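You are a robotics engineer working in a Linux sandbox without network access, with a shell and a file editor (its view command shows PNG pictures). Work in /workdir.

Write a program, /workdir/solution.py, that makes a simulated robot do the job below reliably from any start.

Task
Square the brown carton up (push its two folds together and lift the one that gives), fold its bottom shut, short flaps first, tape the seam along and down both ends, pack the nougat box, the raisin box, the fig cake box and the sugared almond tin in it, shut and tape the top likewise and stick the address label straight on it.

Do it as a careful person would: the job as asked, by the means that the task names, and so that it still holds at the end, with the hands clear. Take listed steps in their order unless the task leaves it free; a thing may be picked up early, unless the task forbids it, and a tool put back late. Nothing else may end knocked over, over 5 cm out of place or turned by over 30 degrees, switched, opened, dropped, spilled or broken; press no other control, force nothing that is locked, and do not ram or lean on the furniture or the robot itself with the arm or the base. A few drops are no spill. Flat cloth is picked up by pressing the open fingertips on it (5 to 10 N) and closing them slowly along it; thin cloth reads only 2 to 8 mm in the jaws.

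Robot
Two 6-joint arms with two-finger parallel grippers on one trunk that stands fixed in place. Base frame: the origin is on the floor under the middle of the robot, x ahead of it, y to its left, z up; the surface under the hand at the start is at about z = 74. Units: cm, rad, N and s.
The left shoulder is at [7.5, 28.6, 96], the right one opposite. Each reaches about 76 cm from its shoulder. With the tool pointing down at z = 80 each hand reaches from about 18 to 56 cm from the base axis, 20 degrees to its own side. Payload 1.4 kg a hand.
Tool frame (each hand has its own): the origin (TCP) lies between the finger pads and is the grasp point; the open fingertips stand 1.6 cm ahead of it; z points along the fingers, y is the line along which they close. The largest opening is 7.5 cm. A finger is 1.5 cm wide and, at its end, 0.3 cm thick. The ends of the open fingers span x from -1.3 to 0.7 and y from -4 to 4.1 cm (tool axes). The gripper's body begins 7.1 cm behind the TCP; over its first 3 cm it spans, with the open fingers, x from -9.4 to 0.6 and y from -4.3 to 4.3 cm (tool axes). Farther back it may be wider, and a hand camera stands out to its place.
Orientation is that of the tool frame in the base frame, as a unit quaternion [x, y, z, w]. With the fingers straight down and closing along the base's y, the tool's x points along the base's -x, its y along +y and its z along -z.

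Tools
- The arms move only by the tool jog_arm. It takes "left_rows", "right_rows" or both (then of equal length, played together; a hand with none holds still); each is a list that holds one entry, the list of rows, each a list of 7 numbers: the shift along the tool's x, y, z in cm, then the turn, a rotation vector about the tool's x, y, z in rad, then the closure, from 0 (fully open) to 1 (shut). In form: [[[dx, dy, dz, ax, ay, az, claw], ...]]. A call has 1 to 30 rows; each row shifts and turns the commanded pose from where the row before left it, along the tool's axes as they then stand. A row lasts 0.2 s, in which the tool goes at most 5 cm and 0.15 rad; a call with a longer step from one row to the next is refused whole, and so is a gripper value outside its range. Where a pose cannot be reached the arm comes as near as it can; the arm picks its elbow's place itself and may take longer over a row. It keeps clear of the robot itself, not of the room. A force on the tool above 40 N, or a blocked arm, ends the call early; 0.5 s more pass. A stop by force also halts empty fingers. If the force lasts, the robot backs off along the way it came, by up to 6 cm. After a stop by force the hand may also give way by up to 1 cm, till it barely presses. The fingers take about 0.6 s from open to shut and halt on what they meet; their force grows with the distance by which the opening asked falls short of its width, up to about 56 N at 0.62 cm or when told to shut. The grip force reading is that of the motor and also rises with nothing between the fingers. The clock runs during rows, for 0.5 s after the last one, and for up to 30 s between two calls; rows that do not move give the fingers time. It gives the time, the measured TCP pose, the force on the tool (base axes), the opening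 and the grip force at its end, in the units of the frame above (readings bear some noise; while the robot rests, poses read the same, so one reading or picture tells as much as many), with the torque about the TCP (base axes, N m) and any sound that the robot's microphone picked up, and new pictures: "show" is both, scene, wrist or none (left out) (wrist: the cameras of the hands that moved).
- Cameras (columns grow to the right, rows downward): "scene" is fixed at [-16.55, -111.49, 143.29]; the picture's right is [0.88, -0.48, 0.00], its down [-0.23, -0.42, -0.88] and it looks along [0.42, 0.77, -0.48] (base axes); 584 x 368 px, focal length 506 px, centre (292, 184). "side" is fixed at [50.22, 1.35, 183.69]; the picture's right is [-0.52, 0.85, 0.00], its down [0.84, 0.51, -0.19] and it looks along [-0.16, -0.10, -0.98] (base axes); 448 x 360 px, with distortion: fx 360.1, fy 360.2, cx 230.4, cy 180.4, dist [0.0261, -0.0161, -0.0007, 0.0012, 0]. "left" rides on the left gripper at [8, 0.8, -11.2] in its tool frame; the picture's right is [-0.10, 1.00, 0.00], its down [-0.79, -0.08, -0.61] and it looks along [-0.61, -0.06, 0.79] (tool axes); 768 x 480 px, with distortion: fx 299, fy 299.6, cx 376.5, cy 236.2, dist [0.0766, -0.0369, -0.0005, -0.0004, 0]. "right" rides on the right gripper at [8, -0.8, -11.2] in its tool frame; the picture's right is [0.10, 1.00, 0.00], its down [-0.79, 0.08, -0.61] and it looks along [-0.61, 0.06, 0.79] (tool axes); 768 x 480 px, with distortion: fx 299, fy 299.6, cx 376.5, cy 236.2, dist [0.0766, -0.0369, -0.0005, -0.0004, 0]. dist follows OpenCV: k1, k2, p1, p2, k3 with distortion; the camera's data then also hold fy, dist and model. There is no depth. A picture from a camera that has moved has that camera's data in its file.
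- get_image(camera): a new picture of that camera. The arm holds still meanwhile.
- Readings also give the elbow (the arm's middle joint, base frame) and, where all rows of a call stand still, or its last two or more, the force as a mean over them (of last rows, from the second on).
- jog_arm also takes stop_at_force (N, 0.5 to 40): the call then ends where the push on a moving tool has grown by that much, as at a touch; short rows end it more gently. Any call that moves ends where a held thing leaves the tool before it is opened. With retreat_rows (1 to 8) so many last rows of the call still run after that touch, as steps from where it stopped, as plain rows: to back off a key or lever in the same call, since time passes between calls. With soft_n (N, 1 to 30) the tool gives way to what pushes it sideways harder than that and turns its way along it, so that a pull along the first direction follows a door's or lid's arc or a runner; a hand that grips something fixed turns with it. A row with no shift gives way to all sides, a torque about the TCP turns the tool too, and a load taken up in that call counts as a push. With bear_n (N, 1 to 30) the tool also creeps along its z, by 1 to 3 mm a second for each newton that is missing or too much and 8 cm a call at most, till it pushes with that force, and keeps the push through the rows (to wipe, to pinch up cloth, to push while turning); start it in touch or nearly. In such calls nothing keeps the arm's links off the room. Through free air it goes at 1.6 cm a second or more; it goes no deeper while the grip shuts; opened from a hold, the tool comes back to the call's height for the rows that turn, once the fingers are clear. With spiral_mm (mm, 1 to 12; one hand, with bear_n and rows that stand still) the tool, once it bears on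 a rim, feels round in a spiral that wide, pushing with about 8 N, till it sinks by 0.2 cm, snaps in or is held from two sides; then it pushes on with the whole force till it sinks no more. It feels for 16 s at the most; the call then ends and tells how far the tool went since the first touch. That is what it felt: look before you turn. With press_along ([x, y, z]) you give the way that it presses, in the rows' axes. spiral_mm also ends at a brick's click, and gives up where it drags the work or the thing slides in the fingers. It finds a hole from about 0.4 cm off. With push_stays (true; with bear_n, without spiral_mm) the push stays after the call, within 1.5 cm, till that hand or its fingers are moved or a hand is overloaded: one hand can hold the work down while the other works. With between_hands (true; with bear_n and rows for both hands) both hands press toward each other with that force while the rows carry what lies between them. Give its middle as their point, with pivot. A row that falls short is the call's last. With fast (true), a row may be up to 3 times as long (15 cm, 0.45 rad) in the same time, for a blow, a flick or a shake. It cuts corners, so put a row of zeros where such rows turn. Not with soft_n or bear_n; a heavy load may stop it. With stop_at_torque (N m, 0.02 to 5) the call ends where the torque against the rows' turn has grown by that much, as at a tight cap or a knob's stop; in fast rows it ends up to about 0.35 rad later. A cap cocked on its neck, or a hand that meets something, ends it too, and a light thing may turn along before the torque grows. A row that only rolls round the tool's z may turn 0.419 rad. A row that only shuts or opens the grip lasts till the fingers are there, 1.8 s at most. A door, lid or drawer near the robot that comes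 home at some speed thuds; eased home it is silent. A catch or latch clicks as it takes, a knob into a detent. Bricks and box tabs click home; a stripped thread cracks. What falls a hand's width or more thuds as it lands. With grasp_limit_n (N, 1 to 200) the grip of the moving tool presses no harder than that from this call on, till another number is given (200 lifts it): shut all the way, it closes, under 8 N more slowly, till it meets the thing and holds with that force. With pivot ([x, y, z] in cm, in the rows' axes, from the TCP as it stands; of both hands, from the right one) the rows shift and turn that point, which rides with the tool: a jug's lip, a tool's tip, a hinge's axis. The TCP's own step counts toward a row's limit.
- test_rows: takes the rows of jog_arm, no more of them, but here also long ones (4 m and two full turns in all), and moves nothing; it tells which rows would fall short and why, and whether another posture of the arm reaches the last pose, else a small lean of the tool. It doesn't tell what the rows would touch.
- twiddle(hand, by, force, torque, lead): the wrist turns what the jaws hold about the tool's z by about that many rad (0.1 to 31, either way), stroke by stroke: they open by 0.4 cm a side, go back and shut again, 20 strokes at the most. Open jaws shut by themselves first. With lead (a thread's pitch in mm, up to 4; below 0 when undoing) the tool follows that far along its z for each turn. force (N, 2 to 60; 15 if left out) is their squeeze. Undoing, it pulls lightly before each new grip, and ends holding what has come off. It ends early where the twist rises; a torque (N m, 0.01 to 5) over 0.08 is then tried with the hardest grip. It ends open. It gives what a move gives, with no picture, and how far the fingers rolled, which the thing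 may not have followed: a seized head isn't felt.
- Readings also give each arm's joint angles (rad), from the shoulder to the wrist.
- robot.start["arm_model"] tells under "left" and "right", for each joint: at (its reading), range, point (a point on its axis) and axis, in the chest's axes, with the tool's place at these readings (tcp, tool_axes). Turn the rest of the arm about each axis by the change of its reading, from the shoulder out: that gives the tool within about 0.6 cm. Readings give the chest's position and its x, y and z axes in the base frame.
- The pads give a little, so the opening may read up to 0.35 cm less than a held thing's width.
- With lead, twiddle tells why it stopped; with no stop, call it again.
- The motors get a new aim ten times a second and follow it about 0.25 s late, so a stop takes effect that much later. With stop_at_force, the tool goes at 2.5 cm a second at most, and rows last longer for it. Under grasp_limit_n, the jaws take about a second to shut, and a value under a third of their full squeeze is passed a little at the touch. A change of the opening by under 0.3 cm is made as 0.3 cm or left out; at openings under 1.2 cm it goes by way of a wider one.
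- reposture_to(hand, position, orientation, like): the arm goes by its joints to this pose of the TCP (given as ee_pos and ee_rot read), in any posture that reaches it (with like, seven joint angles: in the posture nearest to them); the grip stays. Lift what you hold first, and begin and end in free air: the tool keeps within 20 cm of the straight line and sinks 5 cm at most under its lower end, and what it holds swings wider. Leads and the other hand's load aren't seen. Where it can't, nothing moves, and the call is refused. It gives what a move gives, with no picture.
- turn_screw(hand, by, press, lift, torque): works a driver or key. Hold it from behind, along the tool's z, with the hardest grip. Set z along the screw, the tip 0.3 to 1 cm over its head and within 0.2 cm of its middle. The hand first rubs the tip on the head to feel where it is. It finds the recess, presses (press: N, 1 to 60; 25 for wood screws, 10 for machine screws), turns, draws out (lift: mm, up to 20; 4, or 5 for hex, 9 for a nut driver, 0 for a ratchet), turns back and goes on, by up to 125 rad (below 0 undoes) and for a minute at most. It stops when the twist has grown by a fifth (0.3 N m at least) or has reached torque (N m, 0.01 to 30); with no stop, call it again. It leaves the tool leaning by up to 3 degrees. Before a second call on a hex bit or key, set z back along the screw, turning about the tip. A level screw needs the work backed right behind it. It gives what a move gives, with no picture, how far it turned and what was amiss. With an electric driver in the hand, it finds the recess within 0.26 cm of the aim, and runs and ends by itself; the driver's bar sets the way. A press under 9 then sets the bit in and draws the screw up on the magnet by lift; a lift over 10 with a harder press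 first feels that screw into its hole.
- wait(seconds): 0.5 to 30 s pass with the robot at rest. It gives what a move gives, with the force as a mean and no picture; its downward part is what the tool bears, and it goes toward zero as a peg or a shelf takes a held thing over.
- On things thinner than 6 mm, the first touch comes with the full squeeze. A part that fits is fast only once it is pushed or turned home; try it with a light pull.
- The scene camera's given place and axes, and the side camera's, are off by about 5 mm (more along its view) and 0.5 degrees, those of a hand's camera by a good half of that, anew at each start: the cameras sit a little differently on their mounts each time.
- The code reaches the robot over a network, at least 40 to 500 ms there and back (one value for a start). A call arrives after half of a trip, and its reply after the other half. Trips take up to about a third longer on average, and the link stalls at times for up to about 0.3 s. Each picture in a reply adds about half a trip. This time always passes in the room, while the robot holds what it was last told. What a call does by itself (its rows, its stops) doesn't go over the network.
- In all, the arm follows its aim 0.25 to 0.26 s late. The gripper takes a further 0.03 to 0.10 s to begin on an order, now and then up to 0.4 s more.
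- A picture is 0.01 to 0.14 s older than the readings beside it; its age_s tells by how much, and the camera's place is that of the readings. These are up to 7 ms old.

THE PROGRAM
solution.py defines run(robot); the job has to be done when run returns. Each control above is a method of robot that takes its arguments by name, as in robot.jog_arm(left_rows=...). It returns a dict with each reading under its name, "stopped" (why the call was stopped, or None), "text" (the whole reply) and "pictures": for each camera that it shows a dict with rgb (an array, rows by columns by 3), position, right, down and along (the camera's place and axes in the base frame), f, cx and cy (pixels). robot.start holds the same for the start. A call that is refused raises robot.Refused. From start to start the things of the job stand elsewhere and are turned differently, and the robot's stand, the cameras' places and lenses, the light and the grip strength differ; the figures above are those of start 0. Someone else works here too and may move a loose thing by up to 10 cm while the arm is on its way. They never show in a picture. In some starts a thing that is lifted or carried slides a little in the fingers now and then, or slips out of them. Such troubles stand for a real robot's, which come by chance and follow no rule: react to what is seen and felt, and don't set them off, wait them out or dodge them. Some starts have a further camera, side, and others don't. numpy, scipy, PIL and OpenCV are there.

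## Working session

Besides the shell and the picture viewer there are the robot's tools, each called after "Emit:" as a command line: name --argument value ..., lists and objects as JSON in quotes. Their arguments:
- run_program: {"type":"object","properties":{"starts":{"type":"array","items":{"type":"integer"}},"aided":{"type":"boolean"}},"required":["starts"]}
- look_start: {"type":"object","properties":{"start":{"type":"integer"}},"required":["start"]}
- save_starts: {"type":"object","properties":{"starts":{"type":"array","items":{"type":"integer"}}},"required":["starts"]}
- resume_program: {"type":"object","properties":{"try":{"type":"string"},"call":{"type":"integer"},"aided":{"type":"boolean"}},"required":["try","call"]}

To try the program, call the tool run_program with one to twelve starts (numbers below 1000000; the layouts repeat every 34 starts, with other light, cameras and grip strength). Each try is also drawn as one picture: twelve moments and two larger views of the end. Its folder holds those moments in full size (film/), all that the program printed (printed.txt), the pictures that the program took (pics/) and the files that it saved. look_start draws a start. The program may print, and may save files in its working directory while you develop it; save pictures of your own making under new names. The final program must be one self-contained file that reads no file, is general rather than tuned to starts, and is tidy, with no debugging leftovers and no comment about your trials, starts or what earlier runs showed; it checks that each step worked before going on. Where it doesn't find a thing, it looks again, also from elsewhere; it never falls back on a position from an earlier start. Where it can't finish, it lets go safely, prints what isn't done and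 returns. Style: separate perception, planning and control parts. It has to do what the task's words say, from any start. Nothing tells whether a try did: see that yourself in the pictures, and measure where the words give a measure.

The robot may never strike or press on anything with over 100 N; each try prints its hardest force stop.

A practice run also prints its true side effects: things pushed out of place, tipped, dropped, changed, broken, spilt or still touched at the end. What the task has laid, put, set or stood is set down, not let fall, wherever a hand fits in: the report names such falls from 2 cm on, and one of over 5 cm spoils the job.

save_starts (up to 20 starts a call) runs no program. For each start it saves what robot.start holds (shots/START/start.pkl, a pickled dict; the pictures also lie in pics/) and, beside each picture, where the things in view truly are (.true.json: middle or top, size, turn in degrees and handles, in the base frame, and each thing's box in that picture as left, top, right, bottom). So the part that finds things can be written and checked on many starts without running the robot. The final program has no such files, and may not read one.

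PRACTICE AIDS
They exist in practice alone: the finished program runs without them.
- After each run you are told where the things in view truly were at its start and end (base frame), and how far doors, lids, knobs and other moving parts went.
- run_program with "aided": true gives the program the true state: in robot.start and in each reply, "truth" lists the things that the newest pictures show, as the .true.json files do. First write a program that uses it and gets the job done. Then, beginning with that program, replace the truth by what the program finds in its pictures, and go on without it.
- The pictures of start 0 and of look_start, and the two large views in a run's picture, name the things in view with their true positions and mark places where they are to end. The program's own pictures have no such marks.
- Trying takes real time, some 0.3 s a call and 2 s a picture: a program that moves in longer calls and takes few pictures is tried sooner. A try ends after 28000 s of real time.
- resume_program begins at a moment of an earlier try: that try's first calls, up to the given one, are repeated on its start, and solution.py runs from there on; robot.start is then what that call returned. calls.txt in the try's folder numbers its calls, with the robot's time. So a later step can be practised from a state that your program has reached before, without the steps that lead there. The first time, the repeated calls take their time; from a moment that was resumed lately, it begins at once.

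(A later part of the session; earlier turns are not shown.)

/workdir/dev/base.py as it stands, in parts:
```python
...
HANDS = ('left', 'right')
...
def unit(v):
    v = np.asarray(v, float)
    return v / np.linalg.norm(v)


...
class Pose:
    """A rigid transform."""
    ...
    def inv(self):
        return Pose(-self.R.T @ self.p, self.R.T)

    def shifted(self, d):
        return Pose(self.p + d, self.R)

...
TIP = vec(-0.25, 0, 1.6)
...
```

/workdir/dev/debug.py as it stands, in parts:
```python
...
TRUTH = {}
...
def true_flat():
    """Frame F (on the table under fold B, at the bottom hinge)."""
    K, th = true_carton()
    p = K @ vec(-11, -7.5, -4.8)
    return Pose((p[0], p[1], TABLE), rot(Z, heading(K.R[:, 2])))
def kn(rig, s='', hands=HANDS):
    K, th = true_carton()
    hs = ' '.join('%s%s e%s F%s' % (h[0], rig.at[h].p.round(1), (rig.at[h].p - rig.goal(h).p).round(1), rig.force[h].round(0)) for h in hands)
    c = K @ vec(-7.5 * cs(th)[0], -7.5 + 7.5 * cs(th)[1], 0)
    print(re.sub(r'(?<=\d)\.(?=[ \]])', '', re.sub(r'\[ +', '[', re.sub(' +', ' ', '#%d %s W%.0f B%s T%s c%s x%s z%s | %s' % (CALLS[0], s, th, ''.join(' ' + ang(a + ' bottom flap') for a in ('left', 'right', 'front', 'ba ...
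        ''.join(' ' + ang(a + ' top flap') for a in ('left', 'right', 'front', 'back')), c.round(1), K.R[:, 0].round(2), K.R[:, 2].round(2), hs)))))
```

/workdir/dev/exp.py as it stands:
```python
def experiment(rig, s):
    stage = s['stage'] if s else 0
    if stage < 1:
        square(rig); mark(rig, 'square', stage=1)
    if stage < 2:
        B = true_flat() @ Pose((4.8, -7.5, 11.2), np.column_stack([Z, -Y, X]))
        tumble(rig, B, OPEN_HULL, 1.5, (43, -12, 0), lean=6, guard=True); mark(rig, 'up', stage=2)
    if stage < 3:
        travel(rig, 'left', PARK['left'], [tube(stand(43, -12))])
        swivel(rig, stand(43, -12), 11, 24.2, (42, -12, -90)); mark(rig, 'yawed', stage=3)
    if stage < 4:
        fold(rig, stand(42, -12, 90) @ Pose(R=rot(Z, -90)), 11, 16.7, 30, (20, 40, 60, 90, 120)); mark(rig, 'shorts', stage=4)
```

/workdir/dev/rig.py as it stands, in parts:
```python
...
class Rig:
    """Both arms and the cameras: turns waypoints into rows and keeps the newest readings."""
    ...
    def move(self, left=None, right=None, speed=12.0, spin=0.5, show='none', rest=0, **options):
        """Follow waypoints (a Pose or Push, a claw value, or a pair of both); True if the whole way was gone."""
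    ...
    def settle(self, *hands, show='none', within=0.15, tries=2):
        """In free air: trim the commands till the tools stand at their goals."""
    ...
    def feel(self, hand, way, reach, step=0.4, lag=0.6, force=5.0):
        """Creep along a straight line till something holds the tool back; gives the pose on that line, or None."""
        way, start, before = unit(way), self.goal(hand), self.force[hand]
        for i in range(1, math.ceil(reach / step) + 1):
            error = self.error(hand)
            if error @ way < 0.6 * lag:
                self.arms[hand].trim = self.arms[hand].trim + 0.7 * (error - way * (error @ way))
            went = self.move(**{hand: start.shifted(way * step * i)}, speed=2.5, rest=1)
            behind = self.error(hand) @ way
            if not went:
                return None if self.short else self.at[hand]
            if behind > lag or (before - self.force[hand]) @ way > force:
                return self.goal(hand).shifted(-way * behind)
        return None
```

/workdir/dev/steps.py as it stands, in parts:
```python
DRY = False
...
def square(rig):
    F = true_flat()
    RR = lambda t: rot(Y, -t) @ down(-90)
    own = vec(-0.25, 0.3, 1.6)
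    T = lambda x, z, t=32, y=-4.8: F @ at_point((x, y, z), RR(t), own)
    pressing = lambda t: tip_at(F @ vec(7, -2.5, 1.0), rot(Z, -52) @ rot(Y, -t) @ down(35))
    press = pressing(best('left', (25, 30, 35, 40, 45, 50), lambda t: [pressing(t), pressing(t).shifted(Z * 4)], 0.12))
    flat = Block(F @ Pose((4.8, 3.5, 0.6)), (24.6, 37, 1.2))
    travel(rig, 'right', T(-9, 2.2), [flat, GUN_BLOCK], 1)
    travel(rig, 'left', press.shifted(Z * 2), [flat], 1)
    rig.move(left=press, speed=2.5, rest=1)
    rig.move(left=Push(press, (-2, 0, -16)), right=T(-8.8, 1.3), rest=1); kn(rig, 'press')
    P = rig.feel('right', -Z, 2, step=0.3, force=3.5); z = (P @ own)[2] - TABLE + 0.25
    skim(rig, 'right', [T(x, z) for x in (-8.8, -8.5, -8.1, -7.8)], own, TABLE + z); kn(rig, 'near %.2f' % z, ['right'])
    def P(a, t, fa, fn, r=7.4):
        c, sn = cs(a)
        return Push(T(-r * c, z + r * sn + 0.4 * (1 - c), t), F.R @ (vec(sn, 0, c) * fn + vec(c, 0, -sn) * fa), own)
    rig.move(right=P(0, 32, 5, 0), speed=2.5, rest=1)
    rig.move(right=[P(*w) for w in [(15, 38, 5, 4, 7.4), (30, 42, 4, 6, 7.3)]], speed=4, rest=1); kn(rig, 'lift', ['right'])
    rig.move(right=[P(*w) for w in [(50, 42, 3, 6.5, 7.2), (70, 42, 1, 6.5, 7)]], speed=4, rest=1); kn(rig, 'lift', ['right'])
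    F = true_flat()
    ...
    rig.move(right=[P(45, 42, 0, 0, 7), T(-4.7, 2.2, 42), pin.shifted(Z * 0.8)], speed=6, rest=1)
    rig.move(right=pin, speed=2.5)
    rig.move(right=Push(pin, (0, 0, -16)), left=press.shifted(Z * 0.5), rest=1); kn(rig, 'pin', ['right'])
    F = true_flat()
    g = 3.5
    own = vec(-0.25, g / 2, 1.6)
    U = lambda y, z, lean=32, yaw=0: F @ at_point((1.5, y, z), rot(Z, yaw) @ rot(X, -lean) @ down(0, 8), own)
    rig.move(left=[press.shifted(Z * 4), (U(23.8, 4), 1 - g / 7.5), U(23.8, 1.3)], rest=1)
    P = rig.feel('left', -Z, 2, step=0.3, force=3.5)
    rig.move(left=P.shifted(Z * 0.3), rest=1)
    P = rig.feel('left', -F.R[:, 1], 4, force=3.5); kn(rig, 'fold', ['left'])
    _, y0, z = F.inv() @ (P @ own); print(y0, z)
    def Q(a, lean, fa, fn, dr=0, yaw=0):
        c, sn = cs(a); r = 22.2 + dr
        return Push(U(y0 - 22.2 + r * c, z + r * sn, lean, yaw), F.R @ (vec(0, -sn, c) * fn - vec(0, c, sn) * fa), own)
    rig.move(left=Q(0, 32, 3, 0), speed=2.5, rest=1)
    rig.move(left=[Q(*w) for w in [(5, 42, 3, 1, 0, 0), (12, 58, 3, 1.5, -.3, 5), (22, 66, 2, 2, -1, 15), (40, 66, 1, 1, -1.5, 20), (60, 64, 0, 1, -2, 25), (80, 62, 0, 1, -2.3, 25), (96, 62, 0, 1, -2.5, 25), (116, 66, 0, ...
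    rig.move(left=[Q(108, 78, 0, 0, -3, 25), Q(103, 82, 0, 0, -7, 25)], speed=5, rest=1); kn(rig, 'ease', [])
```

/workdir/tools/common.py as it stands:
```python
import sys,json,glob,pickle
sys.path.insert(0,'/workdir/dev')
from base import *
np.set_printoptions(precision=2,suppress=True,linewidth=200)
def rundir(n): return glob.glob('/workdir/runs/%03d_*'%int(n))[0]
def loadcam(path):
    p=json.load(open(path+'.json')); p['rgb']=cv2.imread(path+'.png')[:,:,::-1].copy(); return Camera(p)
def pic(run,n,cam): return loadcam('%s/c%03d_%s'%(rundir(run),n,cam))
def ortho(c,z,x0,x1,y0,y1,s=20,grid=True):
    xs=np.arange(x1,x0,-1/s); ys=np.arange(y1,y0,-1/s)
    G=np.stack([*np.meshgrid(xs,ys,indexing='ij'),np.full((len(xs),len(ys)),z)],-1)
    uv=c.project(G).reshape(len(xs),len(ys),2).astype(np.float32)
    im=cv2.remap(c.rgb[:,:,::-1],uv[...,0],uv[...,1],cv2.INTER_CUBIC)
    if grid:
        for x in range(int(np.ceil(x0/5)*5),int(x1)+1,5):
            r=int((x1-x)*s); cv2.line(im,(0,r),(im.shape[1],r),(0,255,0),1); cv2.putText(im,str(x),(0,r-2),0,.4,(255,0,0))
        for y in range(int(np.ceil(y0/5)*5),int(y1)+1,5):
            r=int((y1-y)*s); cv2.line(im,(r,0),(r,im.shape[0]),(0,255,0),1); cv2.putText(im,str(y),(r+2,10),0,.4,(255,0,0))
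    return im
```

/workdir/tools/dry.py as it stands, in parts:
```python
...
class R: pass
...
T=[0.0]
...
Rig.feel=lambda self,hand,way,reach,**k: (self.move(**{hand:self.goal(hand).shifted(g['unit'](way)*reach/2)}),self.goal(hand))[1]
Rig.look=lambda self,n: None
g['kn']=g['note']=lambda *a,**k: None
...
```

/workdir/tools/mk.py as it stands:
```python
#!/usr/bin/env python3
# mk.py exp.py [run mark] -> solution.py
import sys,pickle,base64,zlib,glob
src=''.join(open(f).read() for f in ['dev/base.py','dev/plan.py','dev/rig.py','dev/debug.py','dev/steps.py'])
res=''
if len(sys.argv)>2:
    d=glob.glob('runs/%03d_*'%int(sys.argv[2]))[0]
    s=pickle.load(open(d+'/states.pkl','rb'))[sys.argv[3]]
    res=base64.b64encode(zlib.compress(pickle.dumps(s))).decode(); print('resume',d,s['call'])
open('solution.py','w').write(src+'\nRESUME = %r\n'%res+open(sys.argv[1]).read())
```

Emit:
run_program --starts '[8]' --aided true

```text
start 8: the program ran to its end; ended at 107 s after 51 calls; force stops 0; side effects: none; picture: runs/037_start8/film.png
truly, at the start (base frame, cm): brown carton middle [44.7, -4.5, 74.2], turned -90.0 degrees; nougat box middle [39.6, 37.1, 75.2], turned -98.0 degrees; brown carton inside top [40.5, -4.5, 81.8], turned -90.0 degrees; raisin box middle [32.9, 23.4, 75.8], turned 22.0 degrees; fig cake box middle [29.1, 12.1, 75.5], turned 95.0 degrees; sugared almond tin middle [50.3, 34.2, 76.9], turned -42.0 degrees; address label middle [55.2, 23.0, 81.5], turned -90.0 degrees; brown carton front bottom flap middle [36.1, -4.5, 74.2], turned to 0.0 degrees (shut 90.0, open 0.0); brown carton left bottom flap middle [36.5, -1.0, 74.8], turned to 0.0 degrees (shut 90.0, open 0.0); brown carton back bottom flap middle [36.1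, -19.5, 75.1], turned to 0.0 degrees (shut 90.0, open 0.0); brown carton left wall middle [44.7, -1.0, 74.8], turned to 2.0 degrees (shut 90.0, open 0.0); brown carton right bottom flap middle [36.5, -23.0, 74.4], turned to -0.0 degrees (shut 90.0, open 0.0); label feeder middle [57.8, 23.0, 77.7], turned -90.0 degrees; brown carton back wall middle [44.7, -19.5, 75.1], turned to 178.0 degrees (shut 90.0, open 0.0); brown carton right wall middle [44.7, -23.0, 74.4], turned to 2.0 degrees (shut 90.0, open 0.0); brown carton left top flap middle [52.9, -1.0, 74.8], turned to 0.0 degrees (shut 90.0, open 0.0)
truly, at the end (base frame, cm): brown carton middle [44.5, -5.6, 74.2], turned -92.0 degrees; nougat box middle [39.6, 37.1, 75.2], turned -98.0 degrees; brown carton inside top [40.2, -5.4, 81.8], turned -92.0 degrees; raisin box middle [32.9, 23.4, 75.8], turned 22.0 degrees; fig cake box middle [29.1, 12.1, 75.5], turned 95.0 degrees; sugared almond tin middle [50.3, 34.2, 76.9], turned -42.0 degrees; address label middle [55.2, 23.0, 81.5], turned -90.0 degrees; brown carton right wall middle [43.8, -24.1, 74.4], turned to 2.0 degrees (shut 90.0, open 0.0); brown carton back wall middle [43.9, -20.5, 75.1], turned to 178.0 degrees (shut 90.0, open 0.0); brown carton right bottom flap middle [35.5, -23.7, 74.4], turned to -0.1 degrees (shut 90.0, open 0.0); brown carton back bottom flap middle [35.3, -20.2, 75.1], turned to 0.5 degrees (shut 90.0, open 0.0); brown carton right top flap middle [52.0, -24.3, 74.4], turned to 0.0 degrees (shut 90.0, open 0.0); brown carton back top flap middle [52.5, -20.9, 75.1], turned to 0.0 degrees (shut 90.0, open 0.0); red tape gun middle [46.1, -43.6, 76.9], turned 10.0 degrees; brown carton front bottom flap middle [35.8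, -5.2, 74.2], turned to 0.0 degrees (shut 90.0, open 0.0); brown carton front top flap middle [53.1, -5.9, 74.2], turned to -0.0 degrees (shut 90.0, open 0.0)
truly, parts that move: brown carton front bottom flap turns from 90 (shut) to 0 (open) degrees: 0 at the start, 0 to 0 on the way, 0 at the end; brown carton left bottom flap turns from 90 (shut) to 0 (open) degrees: 0 at the start, 0 to 0 on the way, 0 at the end; brown carton back bottom flap turns from 90 (shut) to 0 (open) degrees: 0 at the start, -1 to 0.5 on the way, 0.5 at the end; brown carton left wall turns from 90 (shut) to 0 (open) degrees: 2 at the start, 2 to 2 on the way, 2 at the end; brown carton right bottom flap turns from 90 (shut) to 0 (open) degrees: -0 at the start, -0.1 to -0 on the way, -0.1 at the end; brown carton back wall turns from 90 (shut) to 0 (open) degrees: 178 at the start, 178 to 178 on the way, 178 at the end; brown carton right wall turns from 90 (shut) to 0 (open) degrees: 2 at the start, 2 to 2 on the way, 2 at the end; brown carton left top flap turns from 90 (shut) to 0 (open) degrees: 0 at the start, 0 to 0 on the way, 0 at the end
12.2 74.8] x[-0 1 0.03] z[1 0 0.01] | l[45.8 -17.5 77.3] e[-0.2 -0.2 1.1] F[-2 4 14] r[29.4 -20.4 76.3] e[-0.6 -0.4 -0.2] F[-1 0 1]
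#9 near 1.19 W2 B 0~ 0 -0 0 T 0 ? 0 0 c[44.8 -12.2 74.8] x[-0 1 0.03] z[1 0 0.01] | r[29.6 -20.4 76.2] e[-1.4 -0.3 -0.2] F[-11 -5 19]
#11 lift W2 B 0~ 0 -0 -1 T 0 ? 0 0 c[44.9 -12.3 74.8] x[-0.03 1 0.03] z[1 0.03 0.01] | r[37.3 -19.1 85.5] e[5 0.9 5.6] F[1 -1 -1]
#12 lift W2 B 0~ 0 -0 -1 T 0 ? 0 0 c[44.9 -12.3 74.8] x[-0.03 1 0.03] z[1 0.03 0.01] | r[40.4 -19.6 87.9] e[4.2 0.4 4.9] F[-1 1 -0]
#15 pin W2 B 0~ -0 -0 0 T 0 ? 0 0 c[45 -12.3 74.8] x[-0.02 1 0.03] z[1 0.02 0.01] | r[35.4 -20 76.6] e[0.7 0.6 1.3] F[-7 -3 24]
#30 fold W2 B 0 -0 -0 0 T 0 ? -0 0~ c[45 -12.3 74.7] x[-0.02 1 0.04] z[1 0.02 -0 ] | l[40.8 4.2 76.7] e[0.1 0.5 -0.2] F[-1 4 1]
20.7354196521742 0.6558615052823598
#33 open W2 B 0 -0 -0 0 T 0~ ? -0 0 c[45 -12.3 74.8] x[-0.02 1 0.04] z[1 0.02 -0 ] | l[40.7 -25.7 93.9] e[-0.6 -0.2 -0.7] F[-1 1 0]
#34 ease W2 B 0 -0 -0 0 T 0~ ? -0 0 c[45 -12.3 74.8] x[-0.02 1 0.04] z[1 0.02 -0 ] | 
== mark square call 34
#35 guard W2 B 0~ -0 -0 0 T 0 ? -0 0 c[45.1 -12.3 74.8] x[-0.02 1 0.03] z[1 0.02 0.01] | l[44.3 -14.2 86.8] e[-0.1 0.1 -0.4] F[2 -1 1]
#36 unpin W2 B 0~ -0 -0 0 T 0 ? -0 0 c[45 -12.3 74.7] x[-0.02 1 0.03] z[1 0.02 0.01] | 
#37 out W2 B 0~ -0 0 0 T 0 ? -0 0 c[44.2 -13 74.6] x[0.04 1 -0 ] z[1 -0.04 0.01] | 
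#39 round W2 B 0~ -0~ 0 0 T 0 ? -0 0 c[44.2 -13 74.7] x[0.04 1 -0 ] z[1 -0.04 0 ] | 
#44 held W2 B 0~ -0 0 0 T 0~ ? -0 0 c[44.2 -13 74.6] x[0.04 1 -0 ] z[1 -0.04 0 ] | l[43.5 -17 87.8] e[-1 -1.5 0.7] F[-1 1 1] r[44.4 -32.6 87.6] e[-0.3 1.1 0.5] F[1 -1 -0]
#45 upright W2 B 0~ -0 0 0 T 0~ ? -0 0 c[44.2 -13 74.6] x[0.04 1 -0 ] z[1 -0.04 0 ] | l[43.2 -16 88.2] e[-1.2 -1.8 1.1] F[-0 -1 2] r[44 -31.1 87.5] e[-0.6 1.2 0.4] F[1 -1 -0]
#46 turn W2 B 0 -0 0 0 T 0 ? -0~ 0 c[44.2 -13 74.7] x[0.04 1 0 ] z[1 -0.04 0.01] | l[42.9 -7.4 96.2] e[-0.4 -1.7 1.3] F[-1 0 0] r[42 -22.8 95 ] e[-0.8 1.1 0.4] F[1 -0 -0]
#47 turn W2 B 0 -0 0 0 T 0 ? -0~ 0 c[44.2 -13 74.7] x[0.04 1 0 ] z[1 -0.04 0.01] | l[43.1 -4.3 90.1] e[-0.2 -1.4 0.6] F[-4 1 0] r[41.1 -20 89.5] e[-1 1.1 0.3] F[0 -0 -0]
#48 down W2 B 0 -0 0 0 T 0 ? -0~ 0 c[44.2 -13 74.7] x[0.04 1 0 ] z[1 -0.04 0.01] | l[43.1 -4.1 87.5] e[-0.2 -1.3 0.8] F[-2 -0 0] r[41.2 -20 86.8] e[-0.9 1.1 0.3] F[0 -0 1]
#50 free W2 B 0 -0 0~ 0 T 0 ? -0~ 0 c[44.2 -13 74.7] x[0.04 1 0.01] z[1 -0.04 0 ] | 
== mark up call 50
travel right margin -0.95 [0.13 1.01 0.24 2.41 0.08 3.  ] room [0.9  0.94]
no route
```

```bash
cd /workdir; cat > tools/lg.py <<'E'
import sys; sys.path.insert(0,'/workdir/tools')
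from common import *
L=pickle.load(open(rundir(sys.argv[1])+'/log.pkl','rb')); a,b=map(int,sys.argv[2].split('-'))
for r in L:
    if a<=r['call']<=b and 'left_ee_pos' in r:
        o=[]
        for h in HANDS:
            if h[0] in sys.argv[3]:
                P=Pose(r[h+'_ee_pos'],Rotation.from_quat(r[h+'_ee_rot']).as_matrix())
                o.append('tip%s F%s T%s'%((P@TIP).round(2),np.round(r[h+'_contact_force']),np.round(r[h+'_torque'],1))+(' q%s'%np.round(r[h+'_joint angles'],2) if 'q' in sys.argv[3] else ''))
        print(r['call'],*o)
E
python3 tools/lg.py 37 1-11 rq; python3 tools/lg.py 33 2-12 r
```

```text
1 tip[ 30.49 -20.36  75.98] F[-0.  1. -2.] T[-0. -0. -0.] q[ 0.36  0.13  0.    2.98 -0.5   1.76  1.88]
2 tip[ 30.47 -20.39  75.98] F[1. 1. 0.] T[0.  0.1 0. ] q[ 0.36  0.13  0.    2.99 -0.5   1.76  1.88]
3 tip[ 30.46 -20.36  75.98] F[ 1.  0. -1.] T[0. 0. 0.] q[ 0.36  0.13  0.    2.99 -0.5   1.76  1.88]
4 tip[ 30.2  -20.68  74.91] F[-1.  0.  1.] T[ 0. -0. -0.] q[ 0.35  0.21  0.    2.99 -0.57  1.76  1.88]
5 tip[ 30.29 -20.54  74.78] F[-9. -5. 18.] T[0.  0.1 0. ] q[ 0.35  0.22  0.    2.98 -0.58  1.76  1.88]
6 tip[ 30.28 -20.54  74.86] F[-4. -2.  8.] T[0.  0.1 0. ] q[ 0.36  0.22  0.    2.98 -0.56  1.76  1.88]
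7 tip[ 30.34 -20.61  74.81] F[-12.  -5.  17.] T[0.  0.1 0. ] q[ 0.35  0.22  0.    2.98 -0.56  1.76  1.87]
8 tip[ 30.37 -20.6   74.76] F[-14.  -7.  22.] T[0.  0.1 0. ] q[ 0.34  0.21  0.    2.96 -0.52  1.75  1.87]
9 tip[ 30.39 -20.64  74.79] F[-11.  -5.  19.] T[-0.   0.1  0. ] q[ 0.34  0.2   0.    2.95 -0.48  1.75  1.86]
10 tip[ 32.5  -20.23  75.6 ] F[-5. -1.  2.] T[ 0.   0.1 -0. ] q[ 0.32  0.21  0.    2.91 -0.5   1.74  1.85]
11 tip[ 38.6  -19.36  84.54] F[ 1. -1. -1.] T[-0.  0.  0.] q[ 0.35  0.05  0.    2.96 -0.8   1.85  1.86]
2 tip[ 30.66 -18.25  76.09] F[0. 1. 1.] T[ 0. -0. -0.]
3 tip[ 30.65 -18.25  76.08] F[-1.  0.  2.] T[-0. -0. -0.]
4 tip[ 30.67 -18.26  74.95] F[-1.  1.  2.] T[ 0.  0. -0.]
5 tip[ 30.67 -18.27  74.78] F[-5. -3. 12.] T[-0.   0.1  0. ]
6 tip[ 30.67 -18.26  74.88] F[-0.  1. -2.] T[ 0. -0.  0.]
7 tip[ 31.27 -17.92  75.12] F[-1.  0. -1.] T[-0. -0. -0.]
8 tip[ 31.51 -17.85  74.97] F[-1.  1. -1.] T[ 0. -0. -0.]
9 tip[ 31.77 -17.92  75.01] F[-0.  0. -0.] T[-0. -0. -0.]
10 tip[ 32.39 -17.88  75.22] F[-6. -1.  2.] T[-0.  0. -0.]
11 tip[ 32.88 -18.14  77.43] F[-3. -1. -4.] T[0.  0.1 0. ]
12 tip[ 33.69 -18.48  79.04] F[-3. -1. -6.] T[0. 0. 0.]
```

```bash
cd /workdir; cat >> dev/rig.py <<'E'
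    def skim(self, hand, way, reach, hover=0.3, step=0.3):
        """Touch the table, then creep along just over it till an edge holds the fingertips back; gives that pose or None."""
        arm, way = self.arms[hand], unit(way)
        self.settle(hand)
        idle = self.force[hand]
        floor = self.feel(hand, -Z, 2.5, step=0.25, force=3.5)
        if floor is None:
            return None
        start, gone = floor.shifted(Z * hover), 0.0
        self.move(**{hand: [start.shifted(Z * 0.8), start.shifted(Z * 0.15)]}, speed=4, rest=1)
        for _ in range(math.ceil(reach / step) + 6):
            load, error = self.force[hand] - idle, start.shifted(way * gone) @ TIP - self.at[hand] @ TIP
            if load[2] > 4 and error[2] > 0.12:
                arm.trim = arm.trim + Z * 0.3
            elif gone > 0.5 and (error @ way > 0.7 or -load @ way > 3.5):
                return start.shifted(way * (gone - error @ way))
            else:
                arm.trim = arm.trim + Z * 0.7 * (error[2] if gone else error[2] + 0.1)
                gone += step
            if gone > reach or not self.move(**{hand: start.shifted(way * gone)}, speed=2.5, rest=1):
                break
        return None

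E
python3 - <<'E'
s=open('/workdir/dev/rig.py').read().replace("        return None\n\n\n    def skim","        return None\n\n    def skim")+'\n'
open('/workdir/dev/rig.py','w').write(s)
s=open('/workdir/dev/steps.py').read()
a=s.index("    P = rig.feel('right', -Z, 2"); b=s.index("    def P(a, t, fa")
s=s[:a]+'''    P = rig.skim('right', F.R[:, 0], 3.5); kn(rig, 'edge', ['right'])
    x0, _, z = F.inv() @ (P @ own); print(x0, z)
'''+s[b:]
s=s.replace("T(-r * c, z + r * sn","T(x0 + 7.5 - r * c, z + r * sn").replace("right=T(-8.8, 1.3), rest=1","right=T(-8.8, 1.6), rest=1")
s=s.replace("""    F = true_flat()
    pin =""","""    assert DRY or TRUTH['back bottom flap']['now'] < -45
    F = true_flat()
    pin =""")
a=s.index("    P = rig.feel('left', -Z, 2"); b=s.index("    _, y0, z = F.inv()")
s=s[:a]+"    P = rig.skim('left', -F.R[:, 1], 4.5); kn(rig, 'fold', ['left'])\n"+s[b:]
s=s.replace("kn(rig, 'ease', [])","kn(rig, 'ease', [])\n    assert DRY or TRUTH['left wall']['now'] > 80")
open('/workdir/dev/steps.py','w').write(s)
s=open('/workdir/tools/dry.py').read()
s=s.replace("Rig.look=","Rig.skim=Rig.feel\nRig.look=")
open('/workdir/tools/dry.py','w').write(s)
E
python3 tools/mk.py dev/exp.py; python3 tools/dry.py | tail -7
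```

```text
21.55 1.2999999999999972
== mark square call 17
== mark up call 31
== mark yawed call 38
== mark folded11 call 46
== mark shorts call 47
dry time 126 s, calls 47
```

Emit:
resume_program --try "037_start8" --call 0 --aided true

```text
refused: call: 1 to 51 in that try
```

Emit:
run_program --starts '[8]' --aided true

```text
start 8: the program ran to its end; ended at 74 s after 50 calls; force stops 0; side effects: pc carton is still touched; pc carton right bottom is still touched; pc carton front bottom is still touched; picture: runs/038_start8/film.png
truly, at the start (base frame, cm): brown carton middle [44.7, -4.5, 74.2], turned -90.0 degrees; nougat box middle [39.6, 37.1, 75.2], turned -98.0 degrees; brown carton inside top [40.5, -4.5, 81.8], turned -90.0 degrees; raisin box middle [32.9, 23.4, 75.8], turned 22.0 degrees; fig cake box middle [29.1, 12.1, 75.5], turned 95.0 degrees; sugared almond tin middle [50.3, 34.2, 76.9], turned -42.0 degrees; address label middle [55.2, 23.0, 81.5], turned -90.0 degrees; brown carton front bottom flap middle [36.1, -4.5, 74.2], turned to 0.0 degrees (shut 90.0, open 0.0); brown carton left bottom flap middle [36.5, -1.0, 74.8], turned to 0.0 degrees (shut 90.0, open 0.0); brown carton back bottom flap middle [36.1, -19.5, 75.1], turned to 0.0 degrees (shut 90.0, open 0.0); brown carton left wall middle [44.7, -1.0, 74.8], turned to 2.0 degrees (shut 90.0, open 0.0); brown carton right bottom flap middle [36.5, -23.0, 74.4], turned to -0.0 degrees (shut 90.0, open 0.0); label feeder middle [57.8, 23.0, 77.7], turned -90.0 degrees; brown carton back wall middle [44.7, -19.5, 75.1], turned to 178.0 degrees (shut 90.0, open 0.0); brown carton right wall middle [44.7, -23.0, 74.4], turned to 2.0 degrees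 (shut 90.0, open 0.0); brown carton left top flap middle [52.9, -1.0, 74.8], turned to 0.0 degrees (shut 90.0, open 0.0)
truly, at the end (base frame, cm): brown carton middle [46.8, -14.3, 85.0], turned -87.0 degrees; nougat box middle [39.6, 37.1, 75.2], turned -98.0 degrees; brown carton inside top [43.0, -21.4, 88.5], turned -87.0 degrees; raisin box middle [32.9, 23.4, 75.8], turned 22.0 degrees; fig cake box middle [29.1, 12.1, 75.5], turned 95.0 degrees; sugared almond tin middle [50.3, 34.2, 76.9], turned -42.0 degrees; address label middle [55.2, 23.0, 81.5], turned -90.0 degrees; brown carton right bottom flap middle [39.3, -27.5, 74.6], turned to -0.4 degrees (shut 90.0, open 0.0); brown carton left wall middle [47.0, -17.0, 94.6], turned to 59.2 degrees (shut 90.0, open 0.0); brown carton left bottom flap middle [38.7, -17.5, 94.6], turned to 0.0 degrees (shut 90.0, open 0.0); brown carton front bottom flap middle [38.2, -14.9, 85.0], turned to -0.5 degrees (shut 90.0, open 0.0); brown carton right wall middle [47.6, -27.0, 74.6], turned to 59.2 degrees (shut 90.0, open 0.0); brown carton left top flap middle [55.2, -16.4, 94.6], turned to -1.2 degrees (shut 90.0, open 0.0); brown carton back bottom flap middle [39.6, -31.5, 85.0], turned to -24.3 degrees (shut 90.0, open 0.0); brown carton back wall middle [47.8, -29.6, 84.2], turned to 120.8 degrees (shut 90.0, open 0.0); brown carton front top flap middle [55.4, -13.9, 85.0], turned to 1.3 degrees (shut 90.0, open 0.0)
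truly, parts that move: brown carton front bottom flap turns from 90 (shut) to 0 (open) degrees: 0 at the start, -0.5 to 0 on the way, -0.5 at the end; brown carton left bottom flap turns from 90 (shut) to 0 (open) degrees: 0 at the start, 0 to 0 on the way, 0 at the end; brown carton back bottom flap turns from 90 (shut) to 0 (open) degrees: 0 at the start, -51.1 to 0.4 on the way, -24.3 at the end; brown carton left wall turns from 90 (shut) to 0 (open) degrees: 2 at the start, 2 to 59.2 on the way, 59.2 at the end; brown carton right bottom flap turns from 90 (shut) to 0 (open) degrees: -0 at the start, -0.4 to -0 on the way, -0.4 at the end; brown carton back wall turns from 90 (shut) to 0 (open) degrees: 178 at the start, 120.8 to 178 on the way, 120.8 at the end; brown carton right wall turns from 90 (shut) to 0 (open) degrees: 2 at the start, 2 to 59.2 on the way, 59.2 at the end; brown carton left top flap turns from 90 (shut) to 0 (open) degrees: 0 at the start, -3.3 to 0 on the way, -1.2 at the end
travel right margin 0.07 [ 0.36  0.13  2.98 -0.5  -0.19 -1.88] room [11.17 -0.2 ]
travel left margin 0.18 [-0.82  1.21  0.82  0.51 -0.05  0.54] room [14.12  0.32]
#4 press W2 B 0~ 0 -0 0 T 0 ? 0 0 c[44.8 -12.1 74.8] x[0 1 0.03] z[1 -0 0.01] | l[45.9 -17.5 77.3] e[-0.2 -0.2 1.1] F[1 1 14] r[29.5 -20.3 76.6] e[-0.5 -0.2 -0.2] F[-1 1 1]
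#20 edge W2 B 0~ 0 -0 0 T 0 ? -0 0 c[44.8 -12.1 74.8] x[0 1 0.03] z[1 -0 0.01] | r[31.5 -20.1 76.3] e[-0.8 -0.1 -0.1] F[-0 0 -2]
-7.294774222899477 1.25201076800019
#22 lift W2 B 0~ 0 -0 -19 T -3 ? 4 -3 c[45.1 -12.4 75 ] x[-0.05 1 -0 ] z[1 0.05 -0.06] | r[32.7 -20.8 80.3] e[0.3 -0.8 0.4] F[-6 -1 -6]
#23 lift W2 B 0~ 0 -0 -51 T -1 ? 1 -1 c[46 -12.3 74.8] x[-0.08 1 -0 ] z[1 0.08 -0.01] | r[36.2 -20.9 83 ] e[-0.2 -0.9 -0.1] F[-8 -2 -1]
#26 pin W2 B 0~ -0 -0 -31 T -1 ? 1 -1 c[46.1 -12.3 74.8] x[-0.09 1 0.03] z[1 0.09 0.01] | r[35.6 -20.9 76 ] e[-0.6 0.2 0.6] F[-12 -4 27]
#46 fold W2 B 0 -0 -0 -31 T -1 ? 1 -1~ c[46.1 -12.3 74.7] x[-0.09 1 0.04] z[1 0.09 -0 ] | l[41.2 3.9 76.8] e[0.4 0.5 -0.1] F[-2 4 2]
20.720947128231426 0.6171156097210968
!! #49 stopped in row 4 (left hand): the held thing left the tool; the commanded pose is now the measured one
#50 abort W59 B 0 -0 -0 -24 T -1 ? 1 -1~ c[47.3 -22 84.6] x[-0.03 0.46 0.89] z[1 0.07 -0 ] | l[42.4 -10.3 96.3] e[0.9 -4.1 2.6] F[0 1 -1] r[37.2 -20.5 77.6] e[1 0.6 2.2] F[0 -1 1]
```

```bash
cd /workdir; python3 tools/lg.py 38 4-26 r | cut -c1-60 | paste - - ; python3 tools/lg.py 38 46-50 lr; python3 - <<'E'
import pickle
L=pickle.load(open('/workdir/runs/038_start8/log.pkl','rb'))
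print([r for r in L if r['call']==49][0]['text'][:900])
E
```

```text
4 tip[ 30.35 -20.55  75.22] F[-1.  1.  1.] T[ 0.  0. -0.]	5 tip[ 30.99 -20.3   75.42] F[-1. -0. -0.] T[ 0. -0. -0.]
6 tip[ 30.91 -20.26  75.43] F[ 1.  0. -1.] T[0. 0. 0.]	7 tip[ 31.09 -20.15  75.48] F[-1.  0.  1.] T[-0.  0.  0.]
8 tip[ 30.86 -20.32  75.11] F[-0. -1.  1.] T[-0.1  0.  -0. ]	9 tip[ 30.74 -20.34  74.84] F[-1. -0.  1.] T[ 0. -0. -0.]
10 tip[ 30.73 -20.27  74.79] F[-5. -3. 11.] T[0. 0. 0.]	11 tip[ 30.71 -20.38  75.25] F[0. 1. 0.] T[-0. -0.  0.]
12 tip[ 31.25 -20.28  75.05] F[-1.  0.  0.] T[-0. -0.  0.]	13 tip[ 31.37 -20.24  75.  ] F[-0. -1.  1.] T[-0.  0. -0.]
14 tip[ 31.45 -20.36  74.99] F[-1.  1.  1.] T[-0. -0. -0.]	15 tip[ 31.87 -20.28  75.18] F[-1.  0. -0.] T[ 0.  0. -0.]
16 tip[ 32.17 -20.24  75.22] F[-2.  0.  1.] T[-0. -0. -0.]	17 tip[ 32.25 -20.35  74.97] F[-2.  1.  0.] T[-0.   0.  -0.1
18 tip[ 32.29 -20.34  74.88] F[-2. -1.  1.] T[-0.  0. -0.]	19 tip[ 32.32 -20.36  74.86] F[-4. -0.  4.] T[ 0. -0. -0.]
20 tip[ 32.33 -20.36  74.92] F[-0.  0. -2.] T[ 0. -0.  0.]	21 tip[ 32.53 -20.67  75.71] F[-3. -0. -3.] T[-0.   0.1  0. 
22 tip[ 33.81 -21.17  79.16] F[-6. -1. -6.] T[0.  0.1 0. ]	23 tip[ 37.22 -21.27  81.83] F[-8. -2. -1.] T[-0.   0.1  0. 
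24 tip[ 36.57 -21.2   75.29] F[-6. -2. 10.] T[-0. -0. -0.]	25 tip[ 37.08 -21.    75.32] F[-11.  -4.  12.] T[-0.1 -0.2 -
26 tip[ 36.73 -21.01  74.81] F[-12.  -4.  27.] T[-0.1 -0.2 -	
46 tip[41.76  3.14 75.42] F[-2.  4.  2.] T[-0.  0. -0.] tip[ 36.83 -20.98  74.82] F[-9. -3. 24.] T[-0.1 -0.3 -0.1]
47 tip[41.86  3.14 75.56] F[ 2.  2. -1.] T[0.1 0.  0. ] tip[ 36.83 -20.98  74.82] F[-10.  -3.  26.] T[-0.2 -0.3 -0.1]
48 tip[42.75 -6.61 92.59] F[-2.  5.  0.] T[ 0.  -0.2 -0.1] tip[ 36.9  -20.98  74.81] F[-7. -2. 22.] T[-0.1 -0.1 -0.1]
49 tip[ 43.54 -11.28  95.67] F[ 0.  1. -1.] T[-0. -0. -0.] tip[ 38.4  -20.57  76.52] F[ 0. -1.  1.] T[ 0.  -0.1 -0. ]
time: 73.7
left_ee_pos: [42.42, -10.3, 96.31]
left_ee_rot: [-0.253, 0.801, -0.504, 0.201]
left_contact_force: [0.0, 0.6, -1.4]
left_torque: [-0.01, -0.03, -0.01]
left_finger_gap: 3.47
left_gripper_force: 0.1
left_joint angles: [0.707, 0.391, 0.0, 2.002, -0.393, 1.407, 1.424]
left_elbow: [15.21, 22.21, 120.39]
right_ee_pos: [37.21, -20.48, 77.62]
right_ee_rot: [0.622, 0.673, 0.308, 0.256]
right_contact_force: [0.2, -0.6, 1.2]
right_torque: [0.01, -0.06, -0.01]
right_finger_gap: 0.0
right_gripper_force: 45.1
right_joint angles: [0.18, 0.513, 0.0, 2.889, -1.084, 1.606, 1.656]
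right_elbow: [20.71, -27.3, 119.0]
left joints allow a turn about the tool's z of: [3.491, -0.524]
chest position: [0.01, 0.01, 96.02]
chest axes: [[1.0, 0.0, 0.0], [0.0, 1.0, 0.0], [0.0, 0.0, 1.0]]
stopped in row 4 (left hand): the held thing left the tool; the commanded pose is now the measured one
```

```bash
cd /workdir; ls; ls dev tools; wc -l dev/*
```

```text
dev
pics
runs
shots
solution.py
start0
tools
view
dev:
base.py
debug.py
exp.py
exp_square.py
plan.py
rig.py
steps.py

tools:
common.py
dry.py
fitarms.py
fitarms2.py
fitbody.py
lg.py
maps.py
mk.py
mont.py
ov0.py
tapesearch.py
up.py
v.py
  208 dev/base.py
  115 dev/debug.py
   12 dev/exp.py
   54 dev/exp_square.py
  132 dev/plan.py
  167 dev/rig.py
  154 dev/steps.py
  842 total
```

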